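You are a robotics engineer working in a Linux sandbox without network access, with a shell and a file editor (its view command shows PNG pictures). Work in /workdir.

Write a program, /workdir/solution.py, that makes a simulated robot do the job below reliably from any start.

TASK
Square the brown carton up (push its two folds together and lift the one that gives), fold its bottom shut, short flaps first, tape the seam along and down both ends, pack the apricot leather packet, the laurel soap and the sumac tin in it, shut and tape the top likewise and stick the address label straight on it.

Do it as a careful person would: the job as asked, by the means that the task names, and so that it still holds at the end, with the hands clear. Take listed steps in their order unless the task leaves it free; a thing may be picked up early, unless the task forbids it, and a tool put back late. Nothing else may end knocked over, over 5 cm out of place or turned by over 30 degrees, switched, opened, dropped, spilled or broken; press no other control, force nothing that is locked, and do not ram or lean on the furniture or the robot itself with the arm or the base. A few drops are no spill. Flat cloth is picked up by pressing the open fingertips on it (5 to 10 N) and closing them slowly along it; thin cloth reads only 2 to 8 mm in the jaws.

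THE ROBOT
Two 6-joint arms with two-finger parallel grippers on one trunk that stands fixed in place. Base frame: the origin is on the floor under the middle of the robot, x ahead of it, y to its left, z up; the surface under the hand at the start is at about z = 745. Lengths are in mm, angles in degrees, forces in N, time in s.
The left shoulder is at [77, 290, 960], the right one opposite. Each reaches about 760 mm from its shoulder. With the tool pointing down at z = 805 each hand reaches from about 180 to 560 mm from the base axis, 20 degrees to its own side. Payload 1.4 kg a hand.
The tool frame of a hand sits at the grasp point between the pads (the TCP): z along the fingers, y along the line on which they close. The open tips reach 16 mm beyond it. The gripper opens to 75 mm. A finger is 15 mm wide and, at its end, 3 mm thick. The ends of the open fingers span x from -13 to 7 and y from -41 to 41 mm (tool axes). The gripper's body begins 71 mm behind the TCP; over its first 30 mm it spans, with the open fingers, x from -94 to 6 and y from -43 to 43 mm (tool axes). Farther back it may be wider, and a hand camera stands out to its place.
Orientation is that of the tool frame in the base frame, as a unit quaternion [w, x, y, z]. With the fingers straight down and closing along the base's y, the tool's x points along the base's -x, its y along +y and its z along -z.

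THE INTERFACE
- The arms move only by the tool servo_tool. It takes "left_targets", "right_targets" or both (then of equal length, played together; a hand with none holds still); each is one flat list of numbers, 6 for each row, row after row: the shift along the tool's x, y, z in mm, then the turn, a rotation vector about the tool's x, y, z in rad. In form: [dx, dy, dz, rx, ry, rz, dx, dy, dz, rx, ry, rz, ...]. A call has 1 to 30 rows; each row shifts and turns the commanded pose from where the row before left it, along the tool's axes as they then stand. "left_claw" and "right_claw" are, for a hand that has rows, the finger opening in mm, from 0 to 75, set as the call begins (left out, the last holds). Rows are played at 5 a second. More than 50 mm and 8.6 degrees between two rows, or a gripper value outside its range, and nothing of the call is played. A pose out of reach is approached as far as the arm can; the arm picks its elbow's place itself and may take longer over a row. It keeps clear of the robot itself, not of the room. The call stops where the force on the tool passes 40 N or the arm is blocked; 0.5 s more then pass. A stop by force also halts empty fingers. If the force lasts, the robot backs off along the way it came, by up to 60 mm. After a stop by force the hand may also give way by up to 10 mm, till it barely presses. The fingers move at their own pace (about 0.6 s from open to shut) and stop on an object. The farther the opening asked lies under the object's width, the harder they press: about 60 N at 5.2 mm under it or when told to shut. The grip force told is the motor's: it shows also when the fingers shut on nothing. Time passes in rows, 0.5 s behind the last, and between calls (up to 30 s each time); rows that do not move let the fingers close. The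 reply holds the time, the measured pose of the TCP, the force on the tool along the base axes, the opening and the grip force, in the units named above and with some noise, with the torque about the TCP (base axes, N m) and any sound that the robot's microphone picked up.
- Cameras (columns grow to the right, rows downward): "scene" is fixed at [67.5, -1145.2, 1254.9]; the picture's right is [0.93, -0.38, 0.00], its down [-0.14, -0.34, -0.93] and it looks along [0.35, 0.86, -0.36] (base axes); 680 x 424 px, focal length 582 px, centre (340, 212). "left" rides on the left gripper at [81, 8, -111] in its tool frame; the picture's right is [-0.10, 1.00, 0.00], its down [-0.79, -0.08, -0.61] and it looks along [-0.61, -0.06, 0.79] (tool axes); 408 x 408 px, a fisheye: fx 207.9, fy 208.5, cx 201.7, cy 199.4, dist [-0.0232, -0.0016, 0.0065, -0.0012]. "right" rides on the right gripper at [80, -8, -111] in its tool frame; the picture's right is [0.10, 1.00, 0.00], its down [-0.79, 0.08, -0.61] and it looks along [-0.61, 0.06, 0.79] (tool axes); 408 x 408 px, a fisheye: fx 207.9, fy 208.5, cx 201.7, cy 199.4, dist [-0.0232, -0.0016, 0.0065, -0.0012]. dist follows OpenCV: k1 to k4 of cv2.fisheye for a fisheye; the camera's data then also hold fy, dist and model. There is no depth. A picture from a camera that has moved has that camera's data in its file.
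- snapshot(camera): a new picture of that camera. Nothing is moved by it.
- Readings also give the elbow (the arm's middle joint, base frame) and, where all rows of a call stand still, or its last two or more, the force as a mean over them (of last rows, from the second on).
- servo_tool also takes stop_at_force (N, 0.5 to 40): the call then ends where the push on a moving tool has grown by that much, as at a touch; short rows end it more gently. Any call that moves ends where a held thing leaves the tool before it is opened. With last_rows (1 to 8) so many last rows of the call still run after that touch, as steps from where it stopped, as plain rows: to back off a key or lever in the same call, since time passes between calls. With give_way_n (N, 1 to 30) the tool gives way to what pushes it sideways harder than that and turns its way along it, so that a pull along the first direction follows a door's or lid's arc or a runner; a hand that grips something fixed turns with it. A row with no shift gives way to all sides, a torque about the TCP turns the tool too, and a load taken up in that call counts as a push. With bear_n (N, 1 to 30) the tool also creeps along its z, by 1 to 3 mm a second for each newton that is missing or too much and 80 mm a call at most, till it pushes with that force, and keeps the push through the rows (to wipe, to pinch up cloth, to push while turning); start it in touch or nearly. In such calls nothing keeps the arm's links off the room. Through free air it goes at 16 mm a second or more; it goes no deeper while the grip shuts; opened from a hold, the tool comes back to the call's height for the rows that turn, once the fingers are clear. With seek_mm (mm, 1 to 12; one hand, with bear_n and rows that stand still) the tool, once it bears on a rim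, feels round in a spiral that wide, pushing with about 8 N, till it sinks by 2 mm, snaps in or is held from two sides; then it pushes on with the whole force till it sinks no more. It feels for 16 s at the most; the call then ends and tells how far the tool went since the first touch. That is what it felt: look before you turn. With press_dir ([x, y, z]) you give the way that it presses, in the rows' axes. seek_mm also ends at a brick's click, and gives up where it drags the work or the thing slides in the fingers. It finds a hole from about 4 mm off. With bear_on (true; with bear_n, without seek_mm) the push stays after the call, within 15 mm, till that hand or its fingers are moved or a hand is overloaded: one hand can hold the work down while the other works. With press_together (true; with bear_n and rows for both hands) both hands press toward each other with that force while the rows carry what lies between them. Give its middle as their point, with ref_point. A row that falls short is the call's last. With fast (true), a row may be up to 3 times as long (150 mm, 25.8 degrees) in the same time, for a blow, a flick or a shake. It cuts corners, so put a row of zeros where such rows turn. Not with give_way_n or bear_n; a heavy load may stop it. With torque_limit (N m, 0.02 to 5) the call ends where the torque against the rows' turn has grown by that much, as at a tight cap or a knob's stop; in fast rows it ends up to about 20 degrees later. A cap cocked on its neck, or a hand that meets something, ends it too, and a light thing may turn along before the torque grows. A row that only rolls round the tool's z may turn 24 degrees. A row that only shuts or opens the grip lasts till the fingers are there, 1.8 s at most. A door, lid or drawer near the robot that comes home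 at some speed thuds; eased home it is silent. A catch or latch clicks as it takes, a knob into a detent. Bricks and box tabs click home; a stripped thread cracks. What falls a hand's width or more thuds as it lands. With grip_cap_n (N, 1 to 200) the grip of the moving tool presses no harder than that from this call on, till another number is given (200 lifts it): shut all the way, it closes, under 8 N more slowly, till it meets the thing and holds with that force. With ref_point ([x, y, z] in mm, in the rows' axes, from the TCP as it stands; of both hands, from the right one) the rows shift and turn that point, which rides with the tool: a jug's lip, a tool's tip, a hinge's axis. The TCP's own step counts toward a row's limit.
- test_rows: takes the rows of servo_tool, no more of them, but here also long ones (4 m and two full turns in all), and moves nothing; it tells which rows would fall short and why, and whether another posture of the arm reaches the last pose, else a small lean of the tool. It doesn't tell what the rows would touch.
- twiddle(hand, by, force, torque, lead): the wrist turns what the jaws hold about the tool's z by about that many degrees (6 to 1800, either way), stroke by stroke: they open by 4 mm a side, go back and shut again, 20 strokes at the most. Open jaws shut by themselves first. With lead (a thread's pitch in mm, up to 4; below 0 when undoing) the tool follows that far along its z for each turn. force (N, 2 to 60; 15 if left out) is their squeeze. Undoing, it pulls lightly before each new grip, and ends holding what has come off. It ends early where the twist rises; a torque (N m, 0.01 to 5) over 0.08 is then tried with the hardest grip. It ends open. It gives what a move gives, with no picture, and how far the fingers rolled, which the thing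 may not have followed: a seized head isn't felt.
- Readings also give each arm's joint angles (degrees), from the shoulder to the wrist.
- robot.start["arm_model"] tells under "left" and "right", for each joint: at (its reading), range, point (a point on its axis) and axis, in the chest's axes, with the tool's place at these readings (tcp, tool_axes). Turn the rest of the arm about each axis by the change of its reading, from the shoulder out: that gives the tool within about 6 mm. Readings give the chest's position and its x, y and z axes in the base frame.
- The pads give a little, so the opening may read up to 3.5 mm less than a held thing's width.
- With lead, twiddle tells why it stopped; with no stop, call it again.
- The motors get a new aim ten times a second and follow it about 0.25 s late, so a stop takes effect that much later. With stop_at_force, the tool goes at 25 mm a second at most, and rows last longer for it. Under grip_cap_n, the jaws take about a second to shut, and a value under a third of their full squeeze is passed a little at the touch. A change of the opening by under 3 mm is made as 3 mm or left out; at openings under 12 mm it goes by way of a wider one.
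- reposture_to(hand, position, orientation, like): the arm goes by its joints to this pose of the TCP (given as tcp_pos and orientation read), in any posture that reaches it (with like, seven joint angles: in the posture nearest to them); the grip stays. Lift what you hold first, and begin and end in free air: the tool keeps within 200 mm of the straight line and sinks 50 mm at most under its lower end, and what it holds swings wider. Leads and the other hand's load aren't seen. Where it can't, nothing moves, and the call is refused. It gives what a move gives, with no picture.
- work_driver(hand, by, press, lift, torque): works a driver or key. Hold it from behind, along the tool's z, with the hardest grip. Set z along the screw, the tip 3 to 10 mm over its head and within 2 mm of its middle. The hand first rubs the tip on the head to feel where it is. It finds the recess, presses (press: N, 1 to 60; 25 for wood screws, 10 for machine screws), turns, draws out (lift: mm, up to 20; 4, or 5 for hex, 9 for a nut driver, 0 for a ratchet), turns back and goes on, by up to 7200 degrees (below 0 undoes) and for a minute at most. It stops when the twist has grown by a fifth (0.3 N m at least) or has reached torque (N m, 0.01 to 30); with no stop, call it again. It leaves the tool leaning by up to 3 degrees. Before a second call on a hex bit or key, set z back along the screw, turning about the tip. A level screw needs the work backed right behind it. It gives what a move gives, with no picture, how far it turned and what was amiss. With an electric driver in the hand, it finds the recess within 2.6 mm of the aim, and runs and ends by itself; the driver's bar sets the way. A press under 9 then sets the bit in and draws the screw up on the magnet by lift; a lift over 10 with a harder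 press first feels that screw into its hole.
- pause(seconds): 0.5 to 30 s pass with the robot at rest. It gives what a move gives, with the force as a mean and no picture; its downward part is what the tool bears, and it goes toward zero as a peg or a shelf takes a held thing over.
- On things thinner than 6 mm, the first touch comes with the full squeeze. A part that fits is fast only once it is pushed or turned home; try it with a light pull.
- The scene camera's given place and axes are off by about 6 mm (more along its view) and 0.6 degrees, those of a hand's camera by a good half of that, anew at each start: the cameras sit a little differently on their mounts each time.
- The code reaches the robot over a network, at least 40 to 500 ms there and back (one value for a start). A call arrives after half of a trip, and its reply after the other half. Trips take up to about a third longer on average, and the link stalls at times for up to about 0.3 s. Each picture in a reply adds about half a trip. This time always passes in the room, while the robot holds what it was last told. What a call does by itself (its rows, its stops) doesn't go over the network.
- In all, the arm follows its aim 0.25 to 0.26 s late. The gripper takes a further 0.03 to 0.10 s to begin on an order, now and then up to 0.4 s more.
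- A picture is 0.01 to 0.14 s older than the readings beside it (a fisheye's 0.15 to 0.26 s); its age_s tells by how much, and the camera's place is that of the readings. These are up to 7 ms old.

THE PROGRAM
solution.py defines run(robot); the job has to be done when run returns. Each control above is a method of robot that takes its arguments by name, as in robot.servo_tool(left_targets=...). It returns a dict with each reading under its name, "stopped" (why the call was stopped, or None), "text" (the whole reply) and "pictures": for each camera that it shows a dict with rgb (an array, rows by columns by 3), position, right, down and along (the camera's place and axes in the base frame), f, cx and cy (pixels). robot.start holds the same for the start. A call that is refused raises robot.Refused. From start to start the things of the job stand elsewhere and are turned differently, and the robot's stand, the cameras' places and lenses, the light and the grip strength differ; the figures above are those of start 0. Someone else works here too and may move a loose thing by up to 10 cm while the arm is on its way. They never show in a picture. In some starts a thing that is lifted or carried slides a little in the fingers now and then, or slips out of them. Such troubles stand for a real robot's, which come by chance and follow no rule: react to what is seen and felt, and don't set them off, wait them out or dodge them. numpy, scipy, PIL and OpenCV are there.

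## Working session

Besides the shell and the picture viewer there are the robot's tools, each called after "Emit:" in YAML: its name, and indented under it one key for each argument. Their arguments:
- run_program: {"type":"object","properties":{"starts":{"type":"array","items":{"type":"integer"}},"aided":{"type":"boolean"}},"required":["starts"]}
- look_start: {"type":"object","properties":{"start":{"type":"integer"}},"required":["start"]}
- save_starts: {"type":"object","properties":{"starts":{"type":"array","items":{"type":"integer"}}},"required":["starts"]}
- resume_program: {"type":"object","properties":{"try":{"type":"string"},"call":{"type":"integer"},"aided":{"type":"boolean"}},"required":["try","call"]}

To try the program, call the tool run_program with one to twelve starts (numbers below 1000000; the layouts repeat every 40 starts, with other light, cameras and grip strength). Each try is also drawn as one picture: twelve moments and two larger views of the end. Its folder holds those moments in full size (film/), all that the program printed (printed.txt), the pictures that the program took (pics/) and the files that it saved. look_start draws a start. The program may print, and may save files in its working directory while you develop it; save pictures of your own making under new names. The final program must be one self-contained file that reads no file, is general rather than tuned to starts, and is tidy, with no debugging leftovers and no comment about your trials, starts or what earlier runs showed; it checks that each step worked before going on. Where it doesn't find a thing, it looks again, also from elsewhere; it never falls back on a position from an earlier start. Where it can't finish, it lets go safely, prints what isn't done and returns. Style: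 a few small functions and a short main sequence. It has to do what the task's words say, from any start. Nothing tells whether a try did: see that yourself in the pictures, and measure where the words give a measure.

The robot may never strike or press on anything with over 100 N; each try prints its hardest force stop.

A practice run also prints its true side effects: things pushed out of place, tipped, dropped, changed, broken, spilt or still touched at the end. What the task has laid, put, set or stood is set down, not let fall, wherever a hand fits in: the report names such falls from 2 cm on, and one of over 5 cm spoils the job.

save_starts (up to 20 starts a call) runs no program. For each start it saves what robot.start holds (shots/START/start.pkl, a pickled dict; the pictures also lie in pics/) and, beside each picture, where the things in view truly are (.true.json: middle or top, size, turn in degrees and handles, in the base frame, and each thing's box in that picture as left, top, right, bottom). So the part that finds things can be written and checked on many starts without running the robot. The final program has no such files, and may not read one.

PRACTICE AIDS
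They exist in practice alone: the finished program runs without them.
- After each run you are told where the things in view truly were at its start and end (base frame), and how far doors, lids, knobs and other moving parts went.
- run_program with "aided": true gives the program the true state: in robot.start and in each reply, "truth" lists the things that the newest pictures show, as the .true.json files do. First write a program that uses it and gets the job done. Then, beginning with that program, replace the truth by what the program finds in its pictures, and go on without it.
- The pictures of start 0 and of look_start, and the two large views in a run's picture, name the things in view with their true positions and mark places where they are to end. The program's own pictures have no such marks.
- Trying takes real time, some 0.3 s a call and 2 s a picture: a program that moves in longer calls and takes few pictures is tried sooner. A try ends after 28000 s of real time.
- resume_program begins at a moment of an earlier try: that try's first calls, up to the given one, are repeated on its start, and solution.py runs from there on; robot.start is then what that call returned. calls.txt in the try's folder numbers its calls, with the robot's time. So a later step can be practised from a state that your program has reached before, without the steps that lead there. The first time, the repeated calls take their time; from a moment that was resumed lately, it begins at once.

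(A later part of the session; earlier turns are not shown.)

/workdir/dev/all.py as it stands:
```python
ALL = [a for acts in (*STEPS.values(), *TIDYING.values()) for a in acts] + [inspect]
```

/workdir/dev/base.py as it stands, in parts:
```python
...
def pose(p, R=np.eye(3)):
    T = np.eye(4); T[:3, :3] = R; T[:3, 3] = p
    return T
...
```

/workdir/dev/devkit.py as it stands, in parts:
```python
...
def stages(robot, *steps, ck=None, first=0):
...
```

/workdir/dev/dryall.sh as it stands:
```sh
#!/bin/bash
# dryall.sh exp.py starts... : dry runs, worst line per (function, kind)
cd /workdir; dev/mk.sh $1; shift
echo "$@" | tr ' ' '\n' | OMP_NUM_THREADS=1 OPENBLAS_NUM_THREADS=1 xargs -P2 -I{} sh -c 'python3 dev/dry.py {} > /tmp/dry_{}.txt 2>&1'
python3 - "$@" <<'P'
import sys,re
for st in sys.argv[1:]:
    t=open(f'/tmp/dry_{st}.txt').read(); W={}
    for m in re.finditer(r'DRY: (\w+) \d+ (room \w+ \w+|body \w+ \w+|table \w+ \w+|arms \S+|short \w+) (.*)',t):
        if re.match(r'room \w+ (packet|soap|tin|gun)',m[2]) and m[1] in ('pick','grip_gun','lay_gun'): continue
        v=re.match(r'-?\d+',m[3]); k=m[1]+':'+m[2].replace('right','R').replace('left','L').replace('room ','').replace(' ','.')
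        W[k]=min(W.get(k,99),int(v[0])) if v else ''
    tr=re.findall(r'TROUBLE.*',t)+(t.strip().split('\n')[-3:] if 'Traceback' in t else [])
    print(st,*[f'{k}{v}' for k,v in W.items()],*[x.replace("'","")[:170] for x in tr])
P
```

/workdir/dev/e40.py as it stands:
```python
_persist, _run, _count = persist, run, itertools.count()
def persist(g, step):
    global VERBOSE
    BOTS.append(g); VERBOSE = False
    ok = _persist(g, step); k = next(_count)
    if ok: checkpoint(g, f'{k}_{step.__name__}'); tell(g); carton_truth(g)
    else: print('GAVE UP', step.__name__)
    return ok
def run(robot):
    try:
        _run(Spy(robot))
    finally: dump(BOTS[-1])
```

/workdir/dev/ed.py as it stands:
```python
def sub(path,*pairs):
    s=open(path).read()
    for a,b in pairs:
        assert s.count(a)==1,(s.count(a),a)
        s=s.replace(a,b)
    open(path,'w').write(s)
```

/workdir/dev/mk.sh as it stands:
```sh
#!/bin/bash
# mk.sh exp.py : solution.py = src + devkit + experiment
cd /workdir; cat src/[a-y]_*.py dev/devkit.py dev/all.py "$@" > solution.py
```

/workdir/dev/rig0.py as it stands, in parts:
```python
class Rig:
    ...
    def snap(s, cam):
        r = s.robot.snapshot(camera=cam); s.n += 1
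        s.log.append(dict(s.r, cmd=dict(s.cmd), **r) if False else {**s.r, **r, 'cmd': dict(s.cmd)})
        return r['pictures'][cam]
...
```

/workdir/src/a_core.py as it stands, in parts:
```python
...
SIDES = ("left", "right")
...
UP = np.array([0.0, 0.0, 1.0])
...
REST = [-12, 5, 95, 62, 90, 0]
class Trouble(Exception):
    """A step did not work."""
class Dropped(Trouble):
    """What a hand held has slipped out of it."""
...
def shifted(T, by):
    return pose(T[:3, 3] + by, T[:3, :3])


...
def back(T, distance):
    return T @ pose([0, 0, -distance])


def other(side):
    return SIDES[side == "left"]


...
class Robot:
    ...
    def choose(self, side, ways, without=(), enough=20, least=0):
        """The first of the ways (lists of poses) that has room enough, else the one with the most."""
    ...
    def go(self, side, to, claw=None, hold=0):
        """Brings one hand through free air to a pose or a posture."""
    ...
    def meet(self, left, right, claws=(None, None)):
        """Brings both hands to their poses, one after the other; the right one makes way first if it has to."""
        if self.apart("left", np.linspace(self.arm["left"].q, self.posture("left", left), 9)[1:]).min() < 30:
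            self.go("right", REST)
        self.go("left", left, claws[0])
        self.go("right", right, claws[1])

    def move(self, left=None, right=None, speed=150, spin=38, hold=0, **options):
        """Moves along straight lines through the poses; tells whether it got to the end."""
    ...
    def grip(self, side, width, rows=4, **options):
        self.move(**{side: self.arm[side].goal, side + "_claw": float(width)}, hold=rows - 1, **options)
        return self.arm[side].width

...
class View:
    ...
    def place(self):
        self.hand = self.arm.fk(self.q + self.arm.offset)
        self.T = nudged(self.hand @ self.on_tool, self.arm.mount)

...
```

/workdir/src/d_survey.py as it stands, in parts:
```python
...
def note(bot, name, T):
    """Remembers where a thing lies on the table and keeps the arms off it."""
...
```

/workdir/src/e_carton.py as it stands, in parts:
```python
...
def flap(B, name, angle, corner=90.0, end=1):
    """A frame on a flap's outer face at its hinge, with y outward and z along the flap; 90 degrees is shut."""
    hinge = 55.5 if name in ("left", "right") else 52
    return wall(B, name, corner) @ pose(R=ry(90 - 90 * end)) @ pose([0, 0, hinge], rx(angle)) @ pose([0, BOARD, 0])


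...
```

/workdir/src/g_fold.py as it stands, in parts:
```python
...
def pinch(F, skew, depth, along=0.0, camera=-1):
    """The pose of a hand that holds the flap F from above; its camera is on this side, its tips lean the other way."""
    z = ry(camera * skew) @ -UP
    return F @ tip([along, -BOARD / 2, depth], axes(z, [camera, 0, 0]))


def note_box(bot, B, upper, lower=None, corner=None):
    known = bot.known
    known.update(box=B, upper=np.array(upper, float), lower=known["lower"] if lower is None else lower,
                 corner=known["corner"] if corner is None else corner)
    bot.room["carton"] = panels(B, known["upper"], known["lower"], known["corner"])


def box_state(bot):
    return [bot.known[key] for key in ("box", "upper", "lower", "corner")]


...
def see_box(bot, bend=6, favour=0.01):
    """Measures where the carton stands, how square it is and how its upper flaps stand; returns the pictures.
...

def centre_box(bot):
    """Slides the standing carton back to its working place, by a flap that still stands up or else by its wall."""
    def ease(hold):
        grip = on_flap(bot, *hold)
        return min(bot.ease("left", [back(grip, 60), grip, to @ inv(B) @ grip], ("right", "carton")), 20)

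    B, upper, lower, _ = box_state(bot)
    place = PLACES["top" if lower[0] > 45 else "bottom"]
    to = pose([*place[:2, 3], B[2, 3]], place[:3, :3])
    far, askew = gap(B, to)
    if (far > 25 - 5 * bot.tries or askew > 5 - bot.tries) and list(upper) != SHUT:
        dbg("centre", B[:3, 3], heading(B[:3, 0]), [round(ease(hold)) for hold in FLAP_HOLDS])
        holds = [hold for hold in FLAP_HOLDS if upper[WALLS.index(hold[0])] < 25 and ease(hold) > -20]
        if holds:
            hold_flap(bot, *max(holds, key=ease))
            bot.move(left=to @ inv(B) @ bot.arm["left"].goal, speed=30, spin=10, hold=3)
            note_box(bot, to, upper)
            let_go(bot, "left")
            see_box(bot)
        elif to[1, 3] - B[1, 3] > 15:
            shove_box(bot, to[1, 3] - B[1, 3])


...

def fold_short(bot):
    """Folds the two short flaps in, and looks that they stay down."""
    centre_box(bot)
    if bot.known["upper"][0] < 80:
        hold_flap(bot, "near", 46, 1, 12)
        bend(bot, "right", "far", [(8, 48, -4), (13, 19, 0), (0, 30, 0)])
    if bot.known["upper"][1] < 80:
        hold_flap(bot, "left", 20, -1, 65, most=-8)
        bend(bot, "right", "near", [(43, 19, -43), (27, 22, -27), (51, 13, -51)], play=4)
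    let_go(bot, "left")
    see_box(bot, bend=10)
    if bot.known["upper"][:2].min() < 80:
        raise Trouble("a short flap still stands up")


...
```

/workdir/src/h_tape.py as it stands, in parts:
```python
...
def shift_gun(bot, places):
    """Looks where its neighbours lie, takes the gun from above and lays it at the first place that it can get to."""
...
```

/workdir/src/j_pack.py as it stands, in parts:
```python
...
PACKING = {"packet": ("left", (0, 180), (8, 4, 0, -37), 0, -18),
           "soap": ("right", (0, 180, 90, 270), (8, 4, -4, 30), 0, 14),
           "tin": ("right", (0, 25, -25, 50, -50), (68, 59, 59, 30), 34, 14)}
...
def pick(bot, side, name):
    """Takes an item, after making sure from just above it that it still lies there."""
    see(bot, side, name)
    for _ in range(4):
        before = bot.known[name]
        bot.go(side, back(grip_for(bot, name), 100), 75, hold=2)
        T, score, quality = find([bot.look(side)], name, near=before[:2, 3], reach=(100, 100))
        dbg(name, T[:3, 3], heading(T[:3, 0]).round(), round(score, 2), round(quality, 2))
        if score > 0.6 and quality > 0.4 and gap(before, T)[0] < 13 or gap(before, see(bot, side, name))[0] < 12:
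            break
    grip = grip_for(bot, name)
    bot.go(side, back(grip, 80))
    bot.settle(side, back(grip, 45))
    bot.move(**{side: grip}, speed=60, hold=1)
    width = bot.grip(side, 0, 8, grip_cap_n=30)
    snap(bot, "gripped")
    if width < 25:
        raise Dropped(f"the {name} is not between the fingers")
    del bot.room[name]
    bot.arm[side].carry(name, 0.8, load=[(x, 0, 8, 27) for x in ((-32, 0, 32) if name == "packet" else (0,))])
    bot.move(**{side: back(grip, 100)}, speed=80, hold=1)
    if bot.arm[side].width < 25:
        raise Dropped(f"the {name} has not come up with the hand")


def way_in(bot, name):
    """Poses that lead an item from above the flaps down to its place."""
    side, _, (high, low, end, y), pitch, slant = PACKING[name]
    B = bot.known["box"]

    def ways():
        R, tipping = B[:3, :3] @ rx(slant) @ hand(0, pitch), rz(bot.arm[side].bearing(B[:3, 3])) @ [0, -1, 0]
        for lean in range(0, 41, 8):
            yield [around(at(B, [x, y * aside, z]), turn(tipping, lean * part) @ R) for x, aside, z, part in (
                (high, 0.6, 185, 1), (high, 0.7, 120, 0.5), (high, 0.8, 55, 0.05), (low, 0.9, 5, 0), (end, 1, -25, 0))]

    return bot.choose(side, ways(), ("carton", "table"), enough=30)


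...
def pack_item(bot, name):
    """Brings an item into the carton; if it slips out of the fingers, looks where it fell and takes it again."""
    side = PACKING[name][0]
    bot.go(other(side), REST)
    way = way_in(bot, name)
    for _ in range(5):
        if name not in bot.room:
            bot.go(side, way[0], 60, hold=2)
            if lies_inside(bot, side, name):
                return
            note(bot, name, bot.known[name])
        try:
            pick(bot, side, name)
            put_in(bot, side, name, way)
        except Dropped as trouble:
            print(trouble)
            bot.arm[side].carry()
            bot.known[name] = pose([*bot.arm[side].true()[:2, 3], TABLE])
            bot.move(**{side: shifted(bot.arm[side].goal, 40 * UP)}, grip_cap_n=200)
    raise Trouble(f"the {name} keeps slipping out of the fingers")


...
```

```bash
cd /workdir/dev; python3 - <<'E'
from ed import sub
sub('../src/g_fold.py',('''def centre_box(bot):
''','''def centre_box(bot, aside=(0, 0)):
'''),('''    to = pose([*place[:2, 3], B[2, 3]], place[:3, :3])''','''    to = pose([*place[:2, 3] + aside, B[2, 3]], place[:3, :3])'''),
('''def fold_short(bot):
    """Folds the two short flaps in, and looks that they stay down."""
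    centre_box(bot)
''','''def spread_long(bot):
    """Bends both long flaps a little outward, since one that leans inward bars the short flaps."""
    def hands(angles, out=0):
        return {side: shifted(back(pinch(flap(B, side, angle, corner), 45, 41, 35 * sign, -sign), out), out * UP)
                for side, sign, angle in zip(SIDES, (1, -1), angles)}

    B, upper, _, corner = box_state(bot)
    bot.meet(**hands(upper[2:], 35), claws=(40, 40))
    bot.move(**hands(upper[2:]), speed=60)
    if min([bot.grip(side, 0, 5) for side in SIDES]) < 1.5:
        raise Trouble("a long flap is not between the fingers")
    for angle, force in ((-12, 2), (-26, 4), (-40, 5), (-22, 2), (-6, 0)):
        pushes = {side + "_push": force * flap(B, side, angle, corner)[:3, 1] for side in SIDES}
        bot.move(**hands([angle] * 2), **pushes, speed=40, spin=20, hold=1)
        snap(bot, "spread")
    bot.move(**hands([-6] * 2), left_claw=40, right_claw=40, hold=3)
    bot.move(**hands([-6] * 2, 35))
    note_box(bot, B, [*upper[:2], *np.minimum(upper[2:], -6)])
    see_box(bot, bend=10)


def fold_short(bot):
    """Folds the two short flaps in, and looks that they stay down."""
    centre_box(bot)
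    if bot.known["upper"][2:].max() > 6 - 5 * bot.tries:
        spread_long(bot)
'''))
sub('../src/j_pack.py',('''    """Poses that lead an item from above the flaps down to its place."""
    side, _, (high, low, end, y), pitch, slant = PACKING[name]
    B = bot.known["box"]

    def ways():
''','''    """Poses that lead an item from above the flaps down to its place; a carton out of reach is drawn nearer."""
    side, _, (high, low, end, y), pitch, slant = PACKING[name]
    without = (name, "carton", "table", other(side))

    def ways(B):
'''),('''    return bot.choose(side, ways(), ("carton", "table"), enough=30)
''','''    try:
        return bot.choose(side, ways(bot.known["box"]), without, enough=30)
    except Trouble:
        centre_box(bot, (-22, -12))
        return bot.choose(side, ways(bot.known["box"]), without, enough=30)
'''),('''    if bot.arm[side].width < 25:
        raise Dropped(f"the {name} is no longer between the fingers")
    bot.grip(side, min(bot.arm[side].width + 11, 75), 5, grip_cap_n=200)
    bot.move(**{side: way[::-1]}, speed=80, hold=2)
''','''    width = bot.arm[side].width
    bot.grip(side, min(width + 11, 75), 5, grip_cap_n=200)
    bot.move(**{side: way[::-1]}, speed=80, hold=2)
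    if width < 25:
        raise Dropped(f"the {name} was no longer between the fingers")
'''),('''    bot.go(other(side), REST)
    way = way_in(bot, name)
    for _ in range(5):
''','''    way = way_in(bot, name)
    for _ in range(8):
        bot.go(other(side), REST)
'''),('''            note(bot, name, bot.known[name])
        try:
''','''            note(bot, name, bot.known[name])
            see_box(bot)
            way = way_in(bot, name)
            continue
        try:
'''),('40 * UP)}, grip_cap_n=200)','40 * UP)}, grip_cap_n=200, stop_at_force=25)'))
E
cd ../runs; awk '/checkpoint 8_/,/checkpoint 9_/' 095_start1022/dev.txt | grep -v 'heard: rip' | cut -c1-260 | head -14; echo; awk '/checkpoint 18_/,/checkpoint 19_/' 095_start1101/dev.txt | cut -c1-260
```

```text
checkpoint 8_fold_long at call 271
271  l [ 318.    1. 1110.] e[-1.  1.  4.] a0 P[ 0.7 -0.5 -1.2] w70 r [ 292. -138. 1104.] e[-1.  0. -1.] a0 P[-0.6 -0.8  1.8] w70
     Bt-0
gun [ 460.9 -477.8  747.9] -9.0 1.35 0.6
slid [9.  9.4] [9.  9.4]
slid [9.5 7.6] [9.5 7.6]
gun [ 476.5 -494.1  747.6] -11.0 1.32 0.59
slid [-0.5  0.1] [-0.5  0.1]
slid [-0.6  0.6] [-0.6  0.6]
320 [138   4  73] [133.6   0.2   2.2] [-0.1 -0.3  0.9]
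321 [138   4  73] [139.   -0.2   4.5] [-0.5 -0.6  1.3]
steep 75
322 [126   4  75] [125.4  -0.5   3.3] [-2.4 -0.4  1. ]
323 [126   4  75] [125.7   0.2   3.8] [-2.5 -0.6  1.3]

checkpoint 18_push_carton_aside at call 929
929  l [ 365.  110. 1049.] e[ 1. -1. -2.] a0 P[ 0.2  0.  -0.4] w10 r [304. -29. 997.] e[ 0. -0.  1.] a1 P[-0.3 -0.3 -0.2] w70
     C[450   1 802]y-161t90 label[396 105 860]y-74t0
gun [ 461.  -291.6  746.5] -0.0 1.38 0.61
grip [-92.4 -27.5  26.7] [-0.9  0.   0.3] 26.85049711562509
941 turned l [ 365.  110. 1049.] e[ 1. -1. -2.] a0 P[ 0.2  0.  -0.3] w10 r [ 318. -401.  859.] e[-3. -1.  0.] a1 P[ 0.2 -0.7 -0.7] w22
     e gun[ 356 -246  824]y-79t10
  call 945 STOP stopped in row 1 (right hand): the force on the tool passed its limit at 40 N (the readings are from after the stop); the commanded pose is now the measured one
TROUBLE return_gun: a hand has met something
['return_gun', 'shift_gun', 'lay_gun', 'grip', 'move', 'play', '<genexpr>', '_spy_send', 'send']
946 trouble l [ 364.  109. 1049.] e[0. 0. 0.] a0 P[0. 0. 0.] w10 r [ 314. -207.  777.] e[0. 0. 0.] a0 P[0. 0. 0.] w50
     e gun[ 359 -259  779]y-78t0
box [0.405, 0.405]
gun [ 358.6 -295.5  750. ] -79.0 1.44 0.64
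grip [-77.  -27.5  28. ] [ 1. -0. -0.] 65.59829323127653
  call 975 STOP stopped in row 1 (right hand): the force on the tool passed its limit at 40 N (the readings are from after the stop); the commanded pose is now the measured one
TROUBLE return_gun: a hand has met something
['return_gun', 'shift_gun', 'grip_gun', 'grip', 'move', 'play', '<genexpr>', '_spy_send', 'send']
976 trouble l [ 366.  107. 1049.] e[0. 0. 0.] a0 P[0. 0. 0.] w30 r [ 315. -225.  772.] e[0. 0. 0.] a0 P[0. 0. 0.] w22
     e gun[ 356 -260  780]y-78t1
box [0.422, 0.421]
gun [ 355.8 -296.2  750.5] -79.0 1.43 0.66
grip [-77.  -27.5  28. ] [ 1. -0.  0.] 65.59889934828685
1009 turned l [ 367.  107. 1049.] e[ 1. -0. -0.] a0 P[ 0.5 -0.3 -1.5] w30 r [ 302. -226.  861.] e[-0.  1.  2.] a1 P[-1.2  0.2 -1.8] w22
     e gun[ 455 -271  863]y-179t1
gun [ 403.  -284.6  750.7] 180.0 1.33 0.59
checkpoint 19_return_gun at call 1018
```

```bash
cd /workdir/runs; awk '/checkpoint 8_/,/checkpoint 9_/' 095_start1022/dev.txt | cut -c1-300 | sed -n 15,52p; grep -n "^ *\(944\|945\|974\|975\)\b" 095_start1101/calls.txt | cut -c1-300
```

```text
324 [122.7   4.   75. ] [123.8   1.5   3.8] [-6.5 -1.1  2.1]
325 [122.7   4.   75. ] [124.    1.3   3.6] [-6.6 -1.4  2.3]
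326 [122.7  26.   73. ] [121.8  -1.4  20.1] [-7.5 -2.   4.2]
327 [122.7  26.   73. ] [121.6  -2.6  20.7] [-8.1 -2.2  4.9]
328 [122.7  46.   68. ] [123.2  -5.4  35.4] [-7.1 -0.7  2.7]
329 [122.7  46.   68. ] [121.   -7.   43.2] [-6.4  0.5  1.5]
330 [122.7   4.   75. ] [122.1   8.3  11.9] [-8.5 -0.1 -0.4]
331 [122.7   4.   75. ] [122.2  11.4   8.6] [-8.6 -1.2 -0.3]
  call 332 STOP ['right hand out of reach, approached as far as the arm can: row 1 (row 1: joint 4 at its end (1 is at the shoulder); short by 9.0 mm and 1.0 degrees)']
TROUBLE tape: the tape gun is stuck
['tape', 'tape_far_end', 'lay_tape', 'roll']
333 trouble l [322. -97. 945.] e[-0.  1. 10.] a3 P[  5.8  -1.5 -28.3] w74 r [506. -51. 873.] e[-2.  7.  9.] a3 P[-8.  -4.2  0.5] w22
     B92 Bb63 C[ 395 -122  876]y17t90 Fb56 c tin[ 475 -355  763]y-91t0 e gun[ 518  -56 1019]y27t94
slid [0.3 0.1] [0.3 0.1]
box [0.218, 0.244, 0.293, 0.432]
centre [374.3 -45.  876.5] 18.25239481907533 [-299, 20, -262, -298, 20]
gun [ 472.4 -477.7  748. ] -10.0 1.38 0.59
slid [3.9 1. ] [3.9 1. ]
slid [4.7 0.7] [4.7 0.7]
gun [ 457.  -476.7  748.4] -9.0 1.34 0.59
slid [-0.5  0.7] [-0.5  0.7]
slid [-0.7  1.1] [-0.7  1.1]
404 [138   4  73] [132.6  -0.5   2.7] [-0.5 -0.7  1.4]
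405 [138   4  73] [138.2  -0.4   4.1] [-0.7 -0.7  1.5]
steep 75
406 [126   4  75] [128.1   0.9   5.6] [-2.5 -0.4  0.7]
407 [126   4  75] [128.   -0.7   5.1] [-2.1 -0.   0. ]
408 [125.   4.  75.] [124.8  -0.2   4.9] [-5.7 -0.3  0.5]
409 [125.   4.  75.] [124.9  -0.2   4.8] [-5.4 -0.   0.1]
  call 410 heard: rip
410 [125.  26.  73.] [123.3  -2.7  19.3] [-5.4  0.1  0.6]
411 [125.  26.  73.] [122.7  -3.6  21.7] [-5.9  0.   1.3]
  call 412 heard: rip
412 [125.  46.  68.] [123.1  -1.1  39.5] [-5.7  0.1  1.4]
413 [125.  46.  68.] [123.1  -1.2  45. ] [-5.7  0.4  1.1]
414 far l [314. -65. 932.] e[-1. -0. -4.] a1 P[  1.8   1.1 -21.2] w74 r [493. -11. 927.] e[ 0. -7. -6.] a2 P[-5.5 -1.3  1.1] w22
      soap[ 381 -351  766]y-95t0 B93 Bb90 C[ 394 -120  876]y17t90 Fb90 Ft0 e gun[ 486  -11 1074]y18t91
415 [128.  52.  65.] [125.4   1.8  48. ] [-1.   0.2  0.4]
944:944 2081.2 s servo_tool
945:945 2082.2 s servo_tool
974:974 2162.3 s servo_tool
975:975 2163.3 s servo_tool
```

```bash
cd /workdir; cat > dev/e50.py <<'E'
def run(robot): stages(robot, *ALL[:7], spread_long, *ALL[7:13], spread_long, *ALL[13:15])
E
timeout 550 dev/dryall.sh dev/e50.py 14 37 2>&1 | cut -c1-400 | tail; cat > dev/e51.py <<'E'
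def run(robot): stages(robot, *ALL[13:15], ck='095_start1077/ck_12_pack', first=13)
E
dev/mk.sh dev/e51.py
```

```text
14
37 hook_flap:arms.cmd4
```

Emit:
resume_program:
  try: "095_start1077"
  call: 564
  aided: true

```text
start 1077: the program ran to its end; ended at 1580 s after 174 calls; force stops 0; side effects: gun tray was pushed out of place; picture: runs/096_start1077/film.png
truly, at the start (base frame, mm): apricot leather packet middle [443.0, 517.0, 760.0], turned -78.0 degrees; brown carton inside top [424.0, 236.0, 823.0], turned -88.0 degrees; laurel soap middle [518.0, -239.0, 766.0], turned 99.0 degrees; sumac tin middle [418.0, -250.0, 763.0], turned 95.0 degrees; address label middle [578.0, 546.0, 825.0], turned -78.0 degrees; red tape gun middle [444.0, -117.0, 779.0], turned -175.0 degrees; tape gun tray middle [446.0, -162.0, 751.0], turned 95.0 degrees; brown carton left bottom flap middle [382.0, 270.0, 753.0], turned to 0.0 degrees (shut 90.0, open 0.0); label tray middle [536.0, 537.0, 751.0], turned -78.0 degrees; brown carton front bottom flap middle [379.0, 234.0, 747.0], turned to 0.0 degrees (shut 90.0, open 0.0)
truly, at the end (base frame, mm): brown carton middle [452.0, -142.0, 802.0], turned -167.0 degrees; apricot leather packet middle [439.0, -103.0, 762.0], turned -167.0 degrees; sumac tin middle [482.0, -21.0, 765.0], turned 104.0 degrees; address label middle [578.0, 546.0, 825.0], turned -78.0 degrees; brown carton back top flap middle [418.0, -24.0, 881.0], turned to 53.4 degrees (shut 90.0, open 0.0); brown carton front top flap middle [445.0, -112.0, 881.0], turned to 53.3 degrees (shut 90.0, open 0.0); brown carton right top flap middle [359.0, -83.0, 850.0], turned to 96.8 degrees (shut 90.0, open 0.0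); brown carton right wall middle [323.0, -93.0, 802.0], turned to 87.4 degrees (shut 90.0, open 0.0); brown carton back wall middle [411.0, 6.0, 802.0], turned to 92.6 degrees (shut 90.0, open 0.0); brown carton left top flap middle [504.0, -53.0, 850.0], turned to 96.4 degrees (shut 90.0, open 0.0); brown carton left wall middle [541.0, -43.0, 802.0], turned to 87.4 degrees (shut 90.0, open 0.0); brown carton left bottom flap middle [504.0, -53.0, 750.0], turned to 89.7 degrees (shut 90.0, open 0.0); red tape gun middle [437.0, -292.0, 779.0], turned -1.0 degrees; tape gun tray middle [449.0, -314.0, 751.0], turned 88.0 degrees
truly, parts that move: brown carton left bottom flap turns from 90 (shut) to 0 (open) degrees: 0 at the start, 0 to 156.5 on the way, 89.7 at the end; brown carton front bottom flap turns from 90 (shut) to 0 (open) degrees: 0 at the start, 0 to 90.5 on the way, 90 at the end; brown carton back bottom flap turns from 90 (shut) to 0 (open) degrees: 0 at the start, -58.5 to 90.5 on the way, 90 at the end; brown carton right bottom flap turns from 90 (shut) to 0 (open) degrees: -0 at the start, -0.1 to 158.7 on the way, 89.7 at the end; brown carton back wall turns from 90 (shut) to 0 (open) degrees: 178 at the start, 45 to 178 on the way, 92.6 at the end; brown carton right wall turns from 90 (shut) to 0 (open) degrees: 2 at the start, 2 to 135 on the way, 87.4 at the end; brown carton back top flap turns from 90 (shut) to 0 (open) degrees: 0 at the start, -40.4 to 90.5 on the way, 53.4 at the end; brown carton left wall turns from 90 (shut) to 0 (open) degrees: 2 at the start, 2 to 135 on the way, 87.4 at the end
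573 fold_short: the right hand was stopped on its way
```

```bash
cd /workdir/runs; cut -c1-330 096_start1077/dev.txt | head -40
```

```text
  call 569 STOP ['right hand out of reach, approached as far as the arm can: row 7 (row 7: the arm would meet the other arm; short by 14.0 mm and 2.0 degrees)']
  call 571 STOP ['right hand out of reach, approached as far as the arm can: row 21 (row 21: the arm would meet the other arm; short by 21.0 mm and 6.0 degrees)']
  call 573 STOP ['right hand out of reach, approached as far as the arm can: row 19 (row 19: the arm would meet the other arm; short by 21.0 mm and 6.0 degrees)']
TROUBLE fold_short: the right hand was stopped on its way
['fold_short', 'spread_long', 'meet', 'go']
574 trouble l [407.   5. 969.] e[-2. -2. -1.] a0 P[ 0.2  0.4 -0.4] w40 r [ 454. -132.  988.] e[-2.  1. -1.] a0 P[-0.4 -0.4  0.2] w40
      soap[423 -36 765]y-169t0 B93 Bb90 Bt1 C[ 451 -146  802]y-167t90 Fb90 Ft5 L87 Lb90 Lt-1 R87 Rt0 acket[ 438 -105  762]y-167t0 c tin[481 -24 765]y103t0 label[578 546 825]y-78t0
  call 576 STOP ['right hand out of reach, approached as far as the arm can: row 1 (row 1: the arm would meet the other arm; short by 11.0 mm and 0.0 degrees)']
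  call 577 STOP ['left hand out of reach, approached as far as the arm can: row 1 (row 1: the arm would meet the other arm; short by 4.0 mm and 0.0 degrees)']
      fit [586, 588, 590, 592] [-0.1  1.2  0.2 -1.2 -0.2 -0.7  1.6 -0.9 -1.4] 0.46
box [0.47]
600 spread l [430.  26. 906.] e[ 0. -1. -1.] a0 P[-1.4  2.4  0.7] w2 r [ 477. -142.  908.] e[-1. -1.  0.] a1 P[ 0.1 -1.7  0.3] w2
      soap[422 -34 765]y-169t0 Bt-12 C[ 451 -144  803]y-167t90 Ft-11 acket[ 438 -104  763]y-167t0 c tin[481 -23 766]y104t0
602 spread l [427.  37. 903.] e[ 1. -1. -0.] a0 P[-0.7  3.5 -2. ] w3 r [ 480. -154.  904.] e[-1. -1.  1.] a1 P[ 0.5 -3.5 -0.6] w2
      soap[421 -34 765]y-169t0 Bt-26 C[ 451 -144  802]y-167t90 Ft-25 acket[ 437 -104  762]y-167t0 c tin[480 -23 765]y104t0 e gun[ 437 -292  779]y-1t0
604 spread l [425.  47. 896.] e[ 1. -1.  0.] a1 P[-2.7  4.9 -2. ] w2 r [ 483. -164.  897.] e[ 0. -1.  2.] a0 P[ 1.4 -3.  -3.6] w2
     Bt-40 Ft-40 acket[ 438 -104  762]y-167t0 c tin[480 -22 765]y104t0
606 spread l [429.  35. 904.] e[ 1.  0. -1.] a1 P[-2.3  2.7  1.3] w2 r [ 480. -152.  905.] e[ 0. -2.  0.] a1 P[ 0.2 -1.6 -0.4] w2
      soap[422 -34 765]y-169t0 Bt-22 Ft-22
608 spread l [431.  21. 907.] e[ 0. -1. -2.] a0 P[-0.1  0.2  0.5] w2 r [ 476. -137.  908.] e[-1. -0. -0.] a0 P[-0.3 -0.1  0.2] w2
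     Bt-6 C[ 451 -144  803]y-167t90 Ft-6 acket[ 438 -104  763]y-167t0 c tin[481 -23 765]y104t0
      fit [613, 615, 617, 619] [ 0.3 -0.5 -0.2 -0.1  0.4  0.  -1.8 -5.3 -5. ] 0.48
box [0.494]
9:-5/-4 24:-18/-10 39:-3/-5 54:-6/2 69:-11/2 84:-8/0 99:-5/-2 114:-4/-2 129:-2/-2 144:-3/-2 159:-1/-1 166:1/4 166:0/4 645 free l [513. -53. 799.] e[-2.  1. -4.] a1 P[-0.3  0.2  0.6] w2 r [478. -66. 901.] e[-1. -0. -1.] a0 P[ 0.3  0.2 -0.4] w0
      soap[421 -35 765]y-169t0 Bt-12 C[ 450 -145  802]y-167t90 Ft-12 Lt96 Rb90 Rt2 acket[ 437 -105  762]y-167t0 c tin[480 -23 765]y104t0
13:5/-7 26:-2/-3 41:0/-5 56:-2/-7 71:-1/-8 86:-2/-7 101:7/-7 111:-3/-2 126:-5/0 141:-6/5 156:-3/4 158:-3/4 158:-3/4 673 free l [352. -74. 805.] e[ 2. -1. -3.] a1 P[-0.2  0.3  0.3] w2 r [377. -67. 905.] e[ 1.  2. -1.] a0 P[ 0.  -0.2  0. ] w0
      soap[423 -34 764]y-169t0 C[ 452 -143  802]y-167t90 Rt97 acket[ 439 -104  762]y-167t0 c tin[481 -22 765]y104t0
      fit [679, 681, 683, 685] [ 0.9  1.3  0.3  0.4 -0.2 -0.   3.6  0.4  0.3] 0.5
      fit [679, 681, 683, 685] [ 1.6  1.6  0.5  0.8 -0.7 -7.2 -7.4  0.3  0.2] 0.45
      fit [679, 681, 683, 685] [ 1.6  1.4  0.3  0.2 -0.5  0.4 -7.2  0.5  0.3] 0.48
box [0.509, 0.449, 0.478]
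checkpoint 13_fold_short at call 685
685  l [ 360.   14. 1033.] e[0. 1. 3.] a0 P[ 0.1 -0.  -0.4] w34 r [ 341. -116. 1029.] e[ 1. -0. -1.] a0 P[ 0.3  0.4 -0.4] w0
-1:-2/-4 14:-7/-4 29:-1/-4 44:1/-3 59:-1/-4 74:-3/-5 89:-2/-6 90:-1/-6 90:-1/-5 706 free l [437. -82. 865.] e[-1.  1. -2.] a0 P[ 0.1 -0.2 -0.4] w2 r [429. -93. 952.] e[-1.  1. -1.] a0 P[-0.1 -0.9  1.3] w50
      soap[423 -32 764]y-169t0 Bt-11 C[ 452 -142  802]y-167t90 Ft53 acket[ 439 -102  762]y-168t0 c tin[482 -21 765]y103t0
-1:-5/-3 14:-6/-3 29:-1/-3 44:0/-4 59:-1/-4 74:-3/-5 89:-2/-7 90:-1/-7 90:-1/-6 728 free l [410. -45. 957.] e[-0. -1. -1.] a0 P[-0.5  0.7  0.7] w70 r [ 453. -140.  851.] e[1. 2. 1.] a0 P[-0.2 -0.5  0.6] w70
      soap[423 -33 764]y-169t0 Bt53 acket[ 439 -103  762]y-167t0 c tin[482 -21 765]y104t0
      fit [732, 734, 736, 738] [ 0.3  0.8 -0.1  0.5 -0.8  0.3  1.   1.1 -0. ] 0.52
      fit [732, 734, 736, 738] [-0.3  0.5 -0.3  2.4 -0.2  1.8  2.1  0.8 -8.3] 0.36
      fit [732, 734, 736, 738] [ 0.1  0.5  0.1  0.7 -0.8  0.4  0.7  0.6  0.3] 0.43
```

```bash
cd /workdir/dev; python3 - <<'E'
from ed import sub
sub('../src/g_fold.py',('''    bot.meet(**hands(upper[2:], 35), claws=(40, 40))
    bot.move(**hands(upper[2:]), speed=60)
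''','''    start = np.minimum(upper[2:], -5)
    bot.meet(**hands(start, 35), claws=(50, 50))
    bot.move(**hands(start), speed=60)
'''),('((-12, 2), (-26, 4), (-40, 5), (-22, 2), (-6, 0))','((-24, 4), (-38, 5), (-22, 2), (-9, 0))'),
('''        snap(bot, "spread")
''',''),
('''    bot.move(**hands([-6] * 2), left_claw=40, right_claw=40, hold=3)
    bot.move(**hands([-6] * 2, 35))
    note_box(bot, B, [*upper[:2], *np.minimum(upper[2:], -6)])
''','''    bot.move(**hands([angle] * 2), left_claw=50, right_claw=50, hold=3)
    bot.move(**hands([angle] * 2, 35))
    note_box(bot, B, [*upper[:2], *np.minimum(start, angle)])
'''))
E
cd /workdir; timeout 550 dev/dryall.sh dev/e50.py 14 33 2>&1 | cut -c1-400 | tail; dev/mk.sh dev/e40.py
```

```text
14
33 drag_tray:R.soap-2 let_go:R.soap-2
```

Emit:
run_program:
  starts: [1113,1077,1120,1124,1127,1129,1132,1135,1138,1145,1150,1159]
  aided: true

```text
start 1113: the program ran to its end; ended at 1923 s after 819 calls; force stops 0; side effects: none; picture: runs/097_start1113/film.png
truly, at the start (base frame, mm): apricot leather packet middle [499.0, 406.0, 760.0], turned -94.0 degrees; brown carton inside top [447.0, 76.0, 823.0], turned -82.0 degrees; laurel soap middle [394.0, -248.0, 766.0], turned -98.0 degrees; sumac tin middle [492.0, -268.0, 763.0], turned -102.0 degrees; address label middle [637.0, 397.0, 825.0], turned -94.0 degrees; brown carton back bottom flap middle [424.0, -78.0, 756.0], turned to 0.0 degrees (shut 90.0, open 0.0); brown carton left bottom flap middle [403.0, 105.0, 753.0], turned to 0.0 degrees (shut 90.0, open 0.0); brown carton right bottom flap middle [433.0, -113.0, 749.0], turned to -0.0 degrees (shut 90.0, open 0.0); brown carton front bottom flap middle [404.0, 70.0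, 747.0], turned to 0.0 degrees (shut 90.0, open 0.0); brown carton left wall middle [492.0, 118.0, 753.0], turned to 2.0 degrees (shut 90.0, open 0.0); brown carton back wall middle [517.0, -66.0, 756.0], turned to 178.0 degrees (shut 90.0, open 0.0); brown carton right wall middle [522.0, -101.0, 749.0], turned to 2.0 degrees (shut 90.0, open 0.0); brown carton left top flap middle [581.0, 130.0, 753.0], turned to 0.0 degrees (shut 90.0, open 0.0); brown carton back top flap middle [610.0, -53.0, 756.0], turned to 0.0 degrees (shut 90.0, open 0.0); tape gun tray middle [439.0, -344.0, 751.0], turned -102.0 degrees; brown carton right top flap middle [611.0, -88.0, 749.0], turned to -0.0 degrees (shut 90.0, open 0.0)
truly, at the end (base frame, mm): brown carton middle [470.0, -125.0, 802.0], turned -162.0 degrees; address label middle [430.0, -16.0, 861.0], turned -70.0 degrees; red tape gun middle [426.0, -387.0, 779.0], turned -13.0 degrees; tape gun tray middle [439.0, -344.0, 751.0], turned -102.0 degrees; brown carton front top flap middle [458.0, -89.0, 858.0], turned to 90.5 degrees (shut 90.0, open 0.0); brown carton right top flap middle [372.0, -75.0, 850.0], turned to 95.9 degrees (shut 90.0, open 0.0); label tray middle [594.0, 400.0, 751.0], turned -94.0 degrees; brown carton right wall middle [337.0, -88.0, 802.0], turned to 87.5 degrees (shut 90.0, open 0.0); balcony door left sash middle [589.0, 641.0, 1107.0], slid to 0.0 (shut 0.0, open 600.0); label feeder middle [670.0, 395.0, 787.0], turned -94.0 degrees; brown carton back top flap middle [428.0, -17.0, 858.0], turned to 90.5 degrees (shut 90.0, open 0.0); brown carton left top flap middle [514.0, -31.0, 847.0], turned to 101.5 degrees (shut 90.0, open 0.0); brown carton back wall middle [416.0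, 19.0, 802.0], turned to 92.5 degrees (shut 90.0, open 0.0); brown carton left wall middle [549.0, -18.0, 802.0], turned to 87.5 degrees (shut 90.0, open 0.0)
truly, parts that move: brown carton back bottom flap turns from 90 (shut) to 0 (open) degrees: 0 at the start, -58.4 to 90.6 on the way, 90 at the end; brown carton left bottom flap turns from 90 (shut) to 0 (open) degrees: 0 at the start, 0 to 152.8 on the way, 89.7 at the end; brown carton right bottom flap turns from 90 (shut) to 0 (open) degrees: -0 at the start, -0.1 to 162.8 on the way, 90 at the end; brown carton front bottom flap turns from 90 (shut) to 0 (open) degrees: 0 at the start, 0 to 90.4 on the way, 90 at the end; brown carton left wall turns from 90 (shut) to 0 (open) degrees: 2 at the start, 2 to 135 on the way, 87.5 at the end; brown carton back wall turns from 90 (shut) to 0 (open) degrees: 178 at the start, 45 to 178 on the way, 92.5 at the end; brown carton right wall turns from 90 (shut) to 0 (open) degrees: 2 at the start, 2 to 135 on the way, 87.5 at the end; brown carton left top flap turns from 90 (shut) to 0 (open) degrees: 0 at the start, -2.9 to 166.7 on the way, 101.5 at the end
819 Done.

start 1077: the program ran to its end; ended at 1999 s after 932 calls; force stops 0; side effects: none; picture: runs/097_start1077/film.png
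truly, at the start (base frame, mm): apricot leather packet middle [443.0, 517.0, 760.0], turned -78.0 degrees; brown carton inside top [424.0, 236.0, 823.0], turned -88.0 degrees; laurel soap middle [518.0, -239.0, 766.0], turned 99.0 degrees; sumac tin middle [418.0, -250.0, 763.0], turned 95.0 degrees; address label middle [578.0, 546.0, 825.0], turned -78.0 degrees; red tape gun middle [444.0, -117.0, 779.0], turned -175.0 degrees; tape gun tray middle [446.0, -162.0, 751.0], turned 95.0 degrees; brown carton left bottom flap middle [382.0, 270.0, 753.0], turned to 0.0 degrees (shut 90.0, open 0.0); label tray middle [536.0, 537.0, 751.0], turned -78.0 degrees; brown carton front bottom flap middle [379.0, 234.0, 747.0], turned to 0.0 degrees (shut 90.0, open 0.0)
truly, at the end (base frame, mm): brown carton middle [431.0, 28.0, 802.0], turned -166.0 degrees; brown carton inside top [412.0, 102.0, 753.0], turned -166.0 degrees; address label middle [395.0, 140.0, 860.0], turned -78.0 degrees; brown carton back top flap middle [396.0, 138.0, 858.0], turned to 90.4 degrees (shut 90.0, open 0.0); brown carton back wall middle [387.0, 175.0, 802.0], turned to 92.6 degrees (shut 90.0, open 0.0); brown carton left top flap middle [481.0, 118.0, 850.0], turned to 95.9 degrees (shut 90.0, open 0.0); brown carton right top flap middle [337.0, 85.0, 851.0], turned to 95.0 degrees (shut 90.0, open 0.0); brown carton front top flap middle [421.0, 65.0, 858.0], turned to 90.4 degrees (shut 90.0, open 0.0); brown carton left wall middle [517.0, 129.0, 802.0], turned to 87.4 degrees (shut 90.0, open 0.0); red tape gun middle [445.0, -119.0, 779.0], turned -173.0 degrees; label tray middle [536.0, 537.0, 751.0], turned -78.0 degrees; tape gun tray middle [450.0, -163.0, 751.0],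 turned 95.0 degrees; brown carton right wall middle [300.0, 75.0, 802.0], turned to 87.4 degrees (shut 90.0, open 0.0); label feeder middle [611.0, 553.0, 787.0], turned -78.0 degrees; brown carton front bottom flap middle [421.0, 65.0, 747.0], turned to 90.0 degrees (shut 90.0, open 0.0)
truly, parts that move: brown carton left bottom flap turns from 90 (shut) to 0 (open) degrees: 0 at the start, 0 to 156.6 on the way, 89.7 at the end; brown carton front bottom flap turns from 90 (shut) to 0 (open) degrees: 0 at the start, 0 to 90.5 on the way, 90 at the end; brown carton back bottom flap turns from 90 (shut) to 0 (open) degrees: 0 at the start, -58.8 to 90.6 on the way, 90 at the end; brown carton right bottom flap turns from 90 (shut) to 0 (open) degrees: -0 at the start, -0 to 162.7 on the way, 89.7 at the end; brown carton back wall turns from 90 (shut) to 0 (open) degrees: 178 at the start, 45 to 178 on the way, 92.6 at the end; brown carton right wall turns from 90 (shut) to 0 (open) degrees: 2 at the start, 2 to 135 on the way, 87.4 at the end; brown carton back top flap turns from 90 (shut) to 0 (open) degrees: 0 at the start, -7.8 to 90.4 on the way, 90.4 at the end; brown carton left wall turns from 90 (shut) to 0 (open) degrees: 2 at the start, 2 to 135 on the way, 87.4 at the end
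932 Done.

start 1120: the program ran to its end; ended at 2143 s after 917 calls; force stops 0; side effects: none; picture: runs/097_start1120/film.png
truly, at the start (base frame, mm): apricot leather packet middle [465.0, 384.0, 760.0], turned -177.0 degrees; brown carton inside top [351.0, -27.0, 823.0], turned -79.0 degrees; laurel soap middle [343.0, -368.0, 766.0], turned -74.0 degrees; sumac tin middle [440.0, -346.0, 763.0], turned -78.0 degrees; address label middle [473.0, 246.0, 825.0], turned -177.0 degrees; brown carton back bottom flap middle [337.0, -183.0, 756.0], turned to 0.0 degrees (shut 90.0, open 0.0); brown carton left bottom flap middle [305.0, 0.0, 753.0], turned to 0.0 degrees (shut 90.0, open 0.0); brown carton right bottom flap middle [348.0, -216.0, 749.0], turned to -0.0 degrees (shut 90.0, open 0.0); brown carton back wall middle [429.0, -164.0, 756.0], turned to 178.0 degrees (shut 90.0, open 0.0); brown carton front bottom flap middle [308.0, -36.0, 747.0], turned to 0.0 degrees (shut 90.0, open 0.0); brown carton left wall middle [393.0, 17.0, 753.0], turned to 2.0 degrees (shut 90.0, open 0.0); brown carton right wall middle [436.0, -199.0, 749.0], turned to 2.0 degrees (shut 90.0, open 0.0); brown carton back top flap middle [521.0, -146.0, 756.0], turned to 0.0 degrees (shut 90.0, open 0.0); brown carton left top flap middle [481.0, 35.0, 753.0], turned to 0.0 degrees (shut 90.0, open 0.0); brown carton right top flap middle [524.0, -181.0, 749.0], turned to -0.0 degrees (shut 90.0, open 0.0); label feeder middle [475.0, 213.0, 787.0], turned -177.0 degrees
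truly, at the end (base frame, mm): brown carton middle [481.0, -111.0, 802.0], turned -162.0 degrees; address label middle [435.0, -3.0, 861.0], turned 108.0 degrees; red tape gun middle [428.0, -486.0, 779.0], turned 12.0 degrees; tape gun tray middle [424.0, -437.0, 751.0], turned -78.0 degrees; label tray middle [472.0, 289.0, 751.0], turned -177.0 degrees; label feeder middle [476.0, 214.0, 787.0], turned -177.0 degrees; balcony door left sash middle [589.0, 541.0, 1107.0], slid to 0.0 (shut 0.0, open 600.0); brown carton front top flap middle [469.0, -75.0, 858.0], turned to 90.5 degrees (shut 90.0, open 0.0); brown carton right top flap middle [383.0, -61.0, 848.0], turned to 99.3 degrees (shut 90.0, open 0.0); brown carton right wall middle [348.0, -74.0, 802.0], turned to 87.4 degrees (shut 90.0, open 0.0); brown carton back top flap middle [439.0, -3.0, 858.0], turned to 90.5 degrees (shut 90.0, open 0.0); brown carton left top flap middle [525.0, -18.0, 847.0], turned to 100.2 degrees (shut 90.0, open 0.0); brown carton back wall middle [428.0, 33.0, 802.0], turned to 92.6 degrees (shut 90.0, open 0.0); brown carton left wall middle [561.0, -5.0, 802.0], turned to 87.4 degrees (shut 90.0, open 0.0)
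truly, parts that move: brown carton back bottom flap turns from 90 (shut) to 0 (open) degrees: 0 at the start, -59.3 to 90.6 on the way, 90 at the end; brown carton left bottom flap turns from 90 (shut) to 0 (open) degrees: 0 at the start, 0 to 155 on the way, 89.7 at the end; brown carton right bottom flap turns from 90 (shut) to 0 (open) degrees: -0 at the start, -0.1 to 162.4 on the way, 90 at the end; brown carton back wall turns from 90 (shut) to 0 (open) degrees: 178 at the start, 45 to 178 on the way, 92.6 at the end; brown carton front bottom flap turns from 90 (shut) to 0 (open) degrees: 0 at the start, 0 to 90.4 on the way, 90 at the end; brown carton left wall turns from 90 (shut) to 0 (open) degrees: 2 at the start, 2 to 135 on the way, 87.4 at the end; brown carton right wall turns from 90 (shut) to 0 (open) degrees: 2 at the start, 2 to 135 on the way, 87.4 at the end; brown carton back top flap turns from 90 (shut) to 0 (open) degrees: 0 at the start, -8.3 to 90.6 on the way, 90.5 at the end
308 what the right hand held has slipped out
354 tape: the roller has lost the top
917 Done.

start 1124: the program ran to its end; ended at 2006 s after 776 calls; force stops 0; side effects: none; picture: runs/097_start1124/film.png
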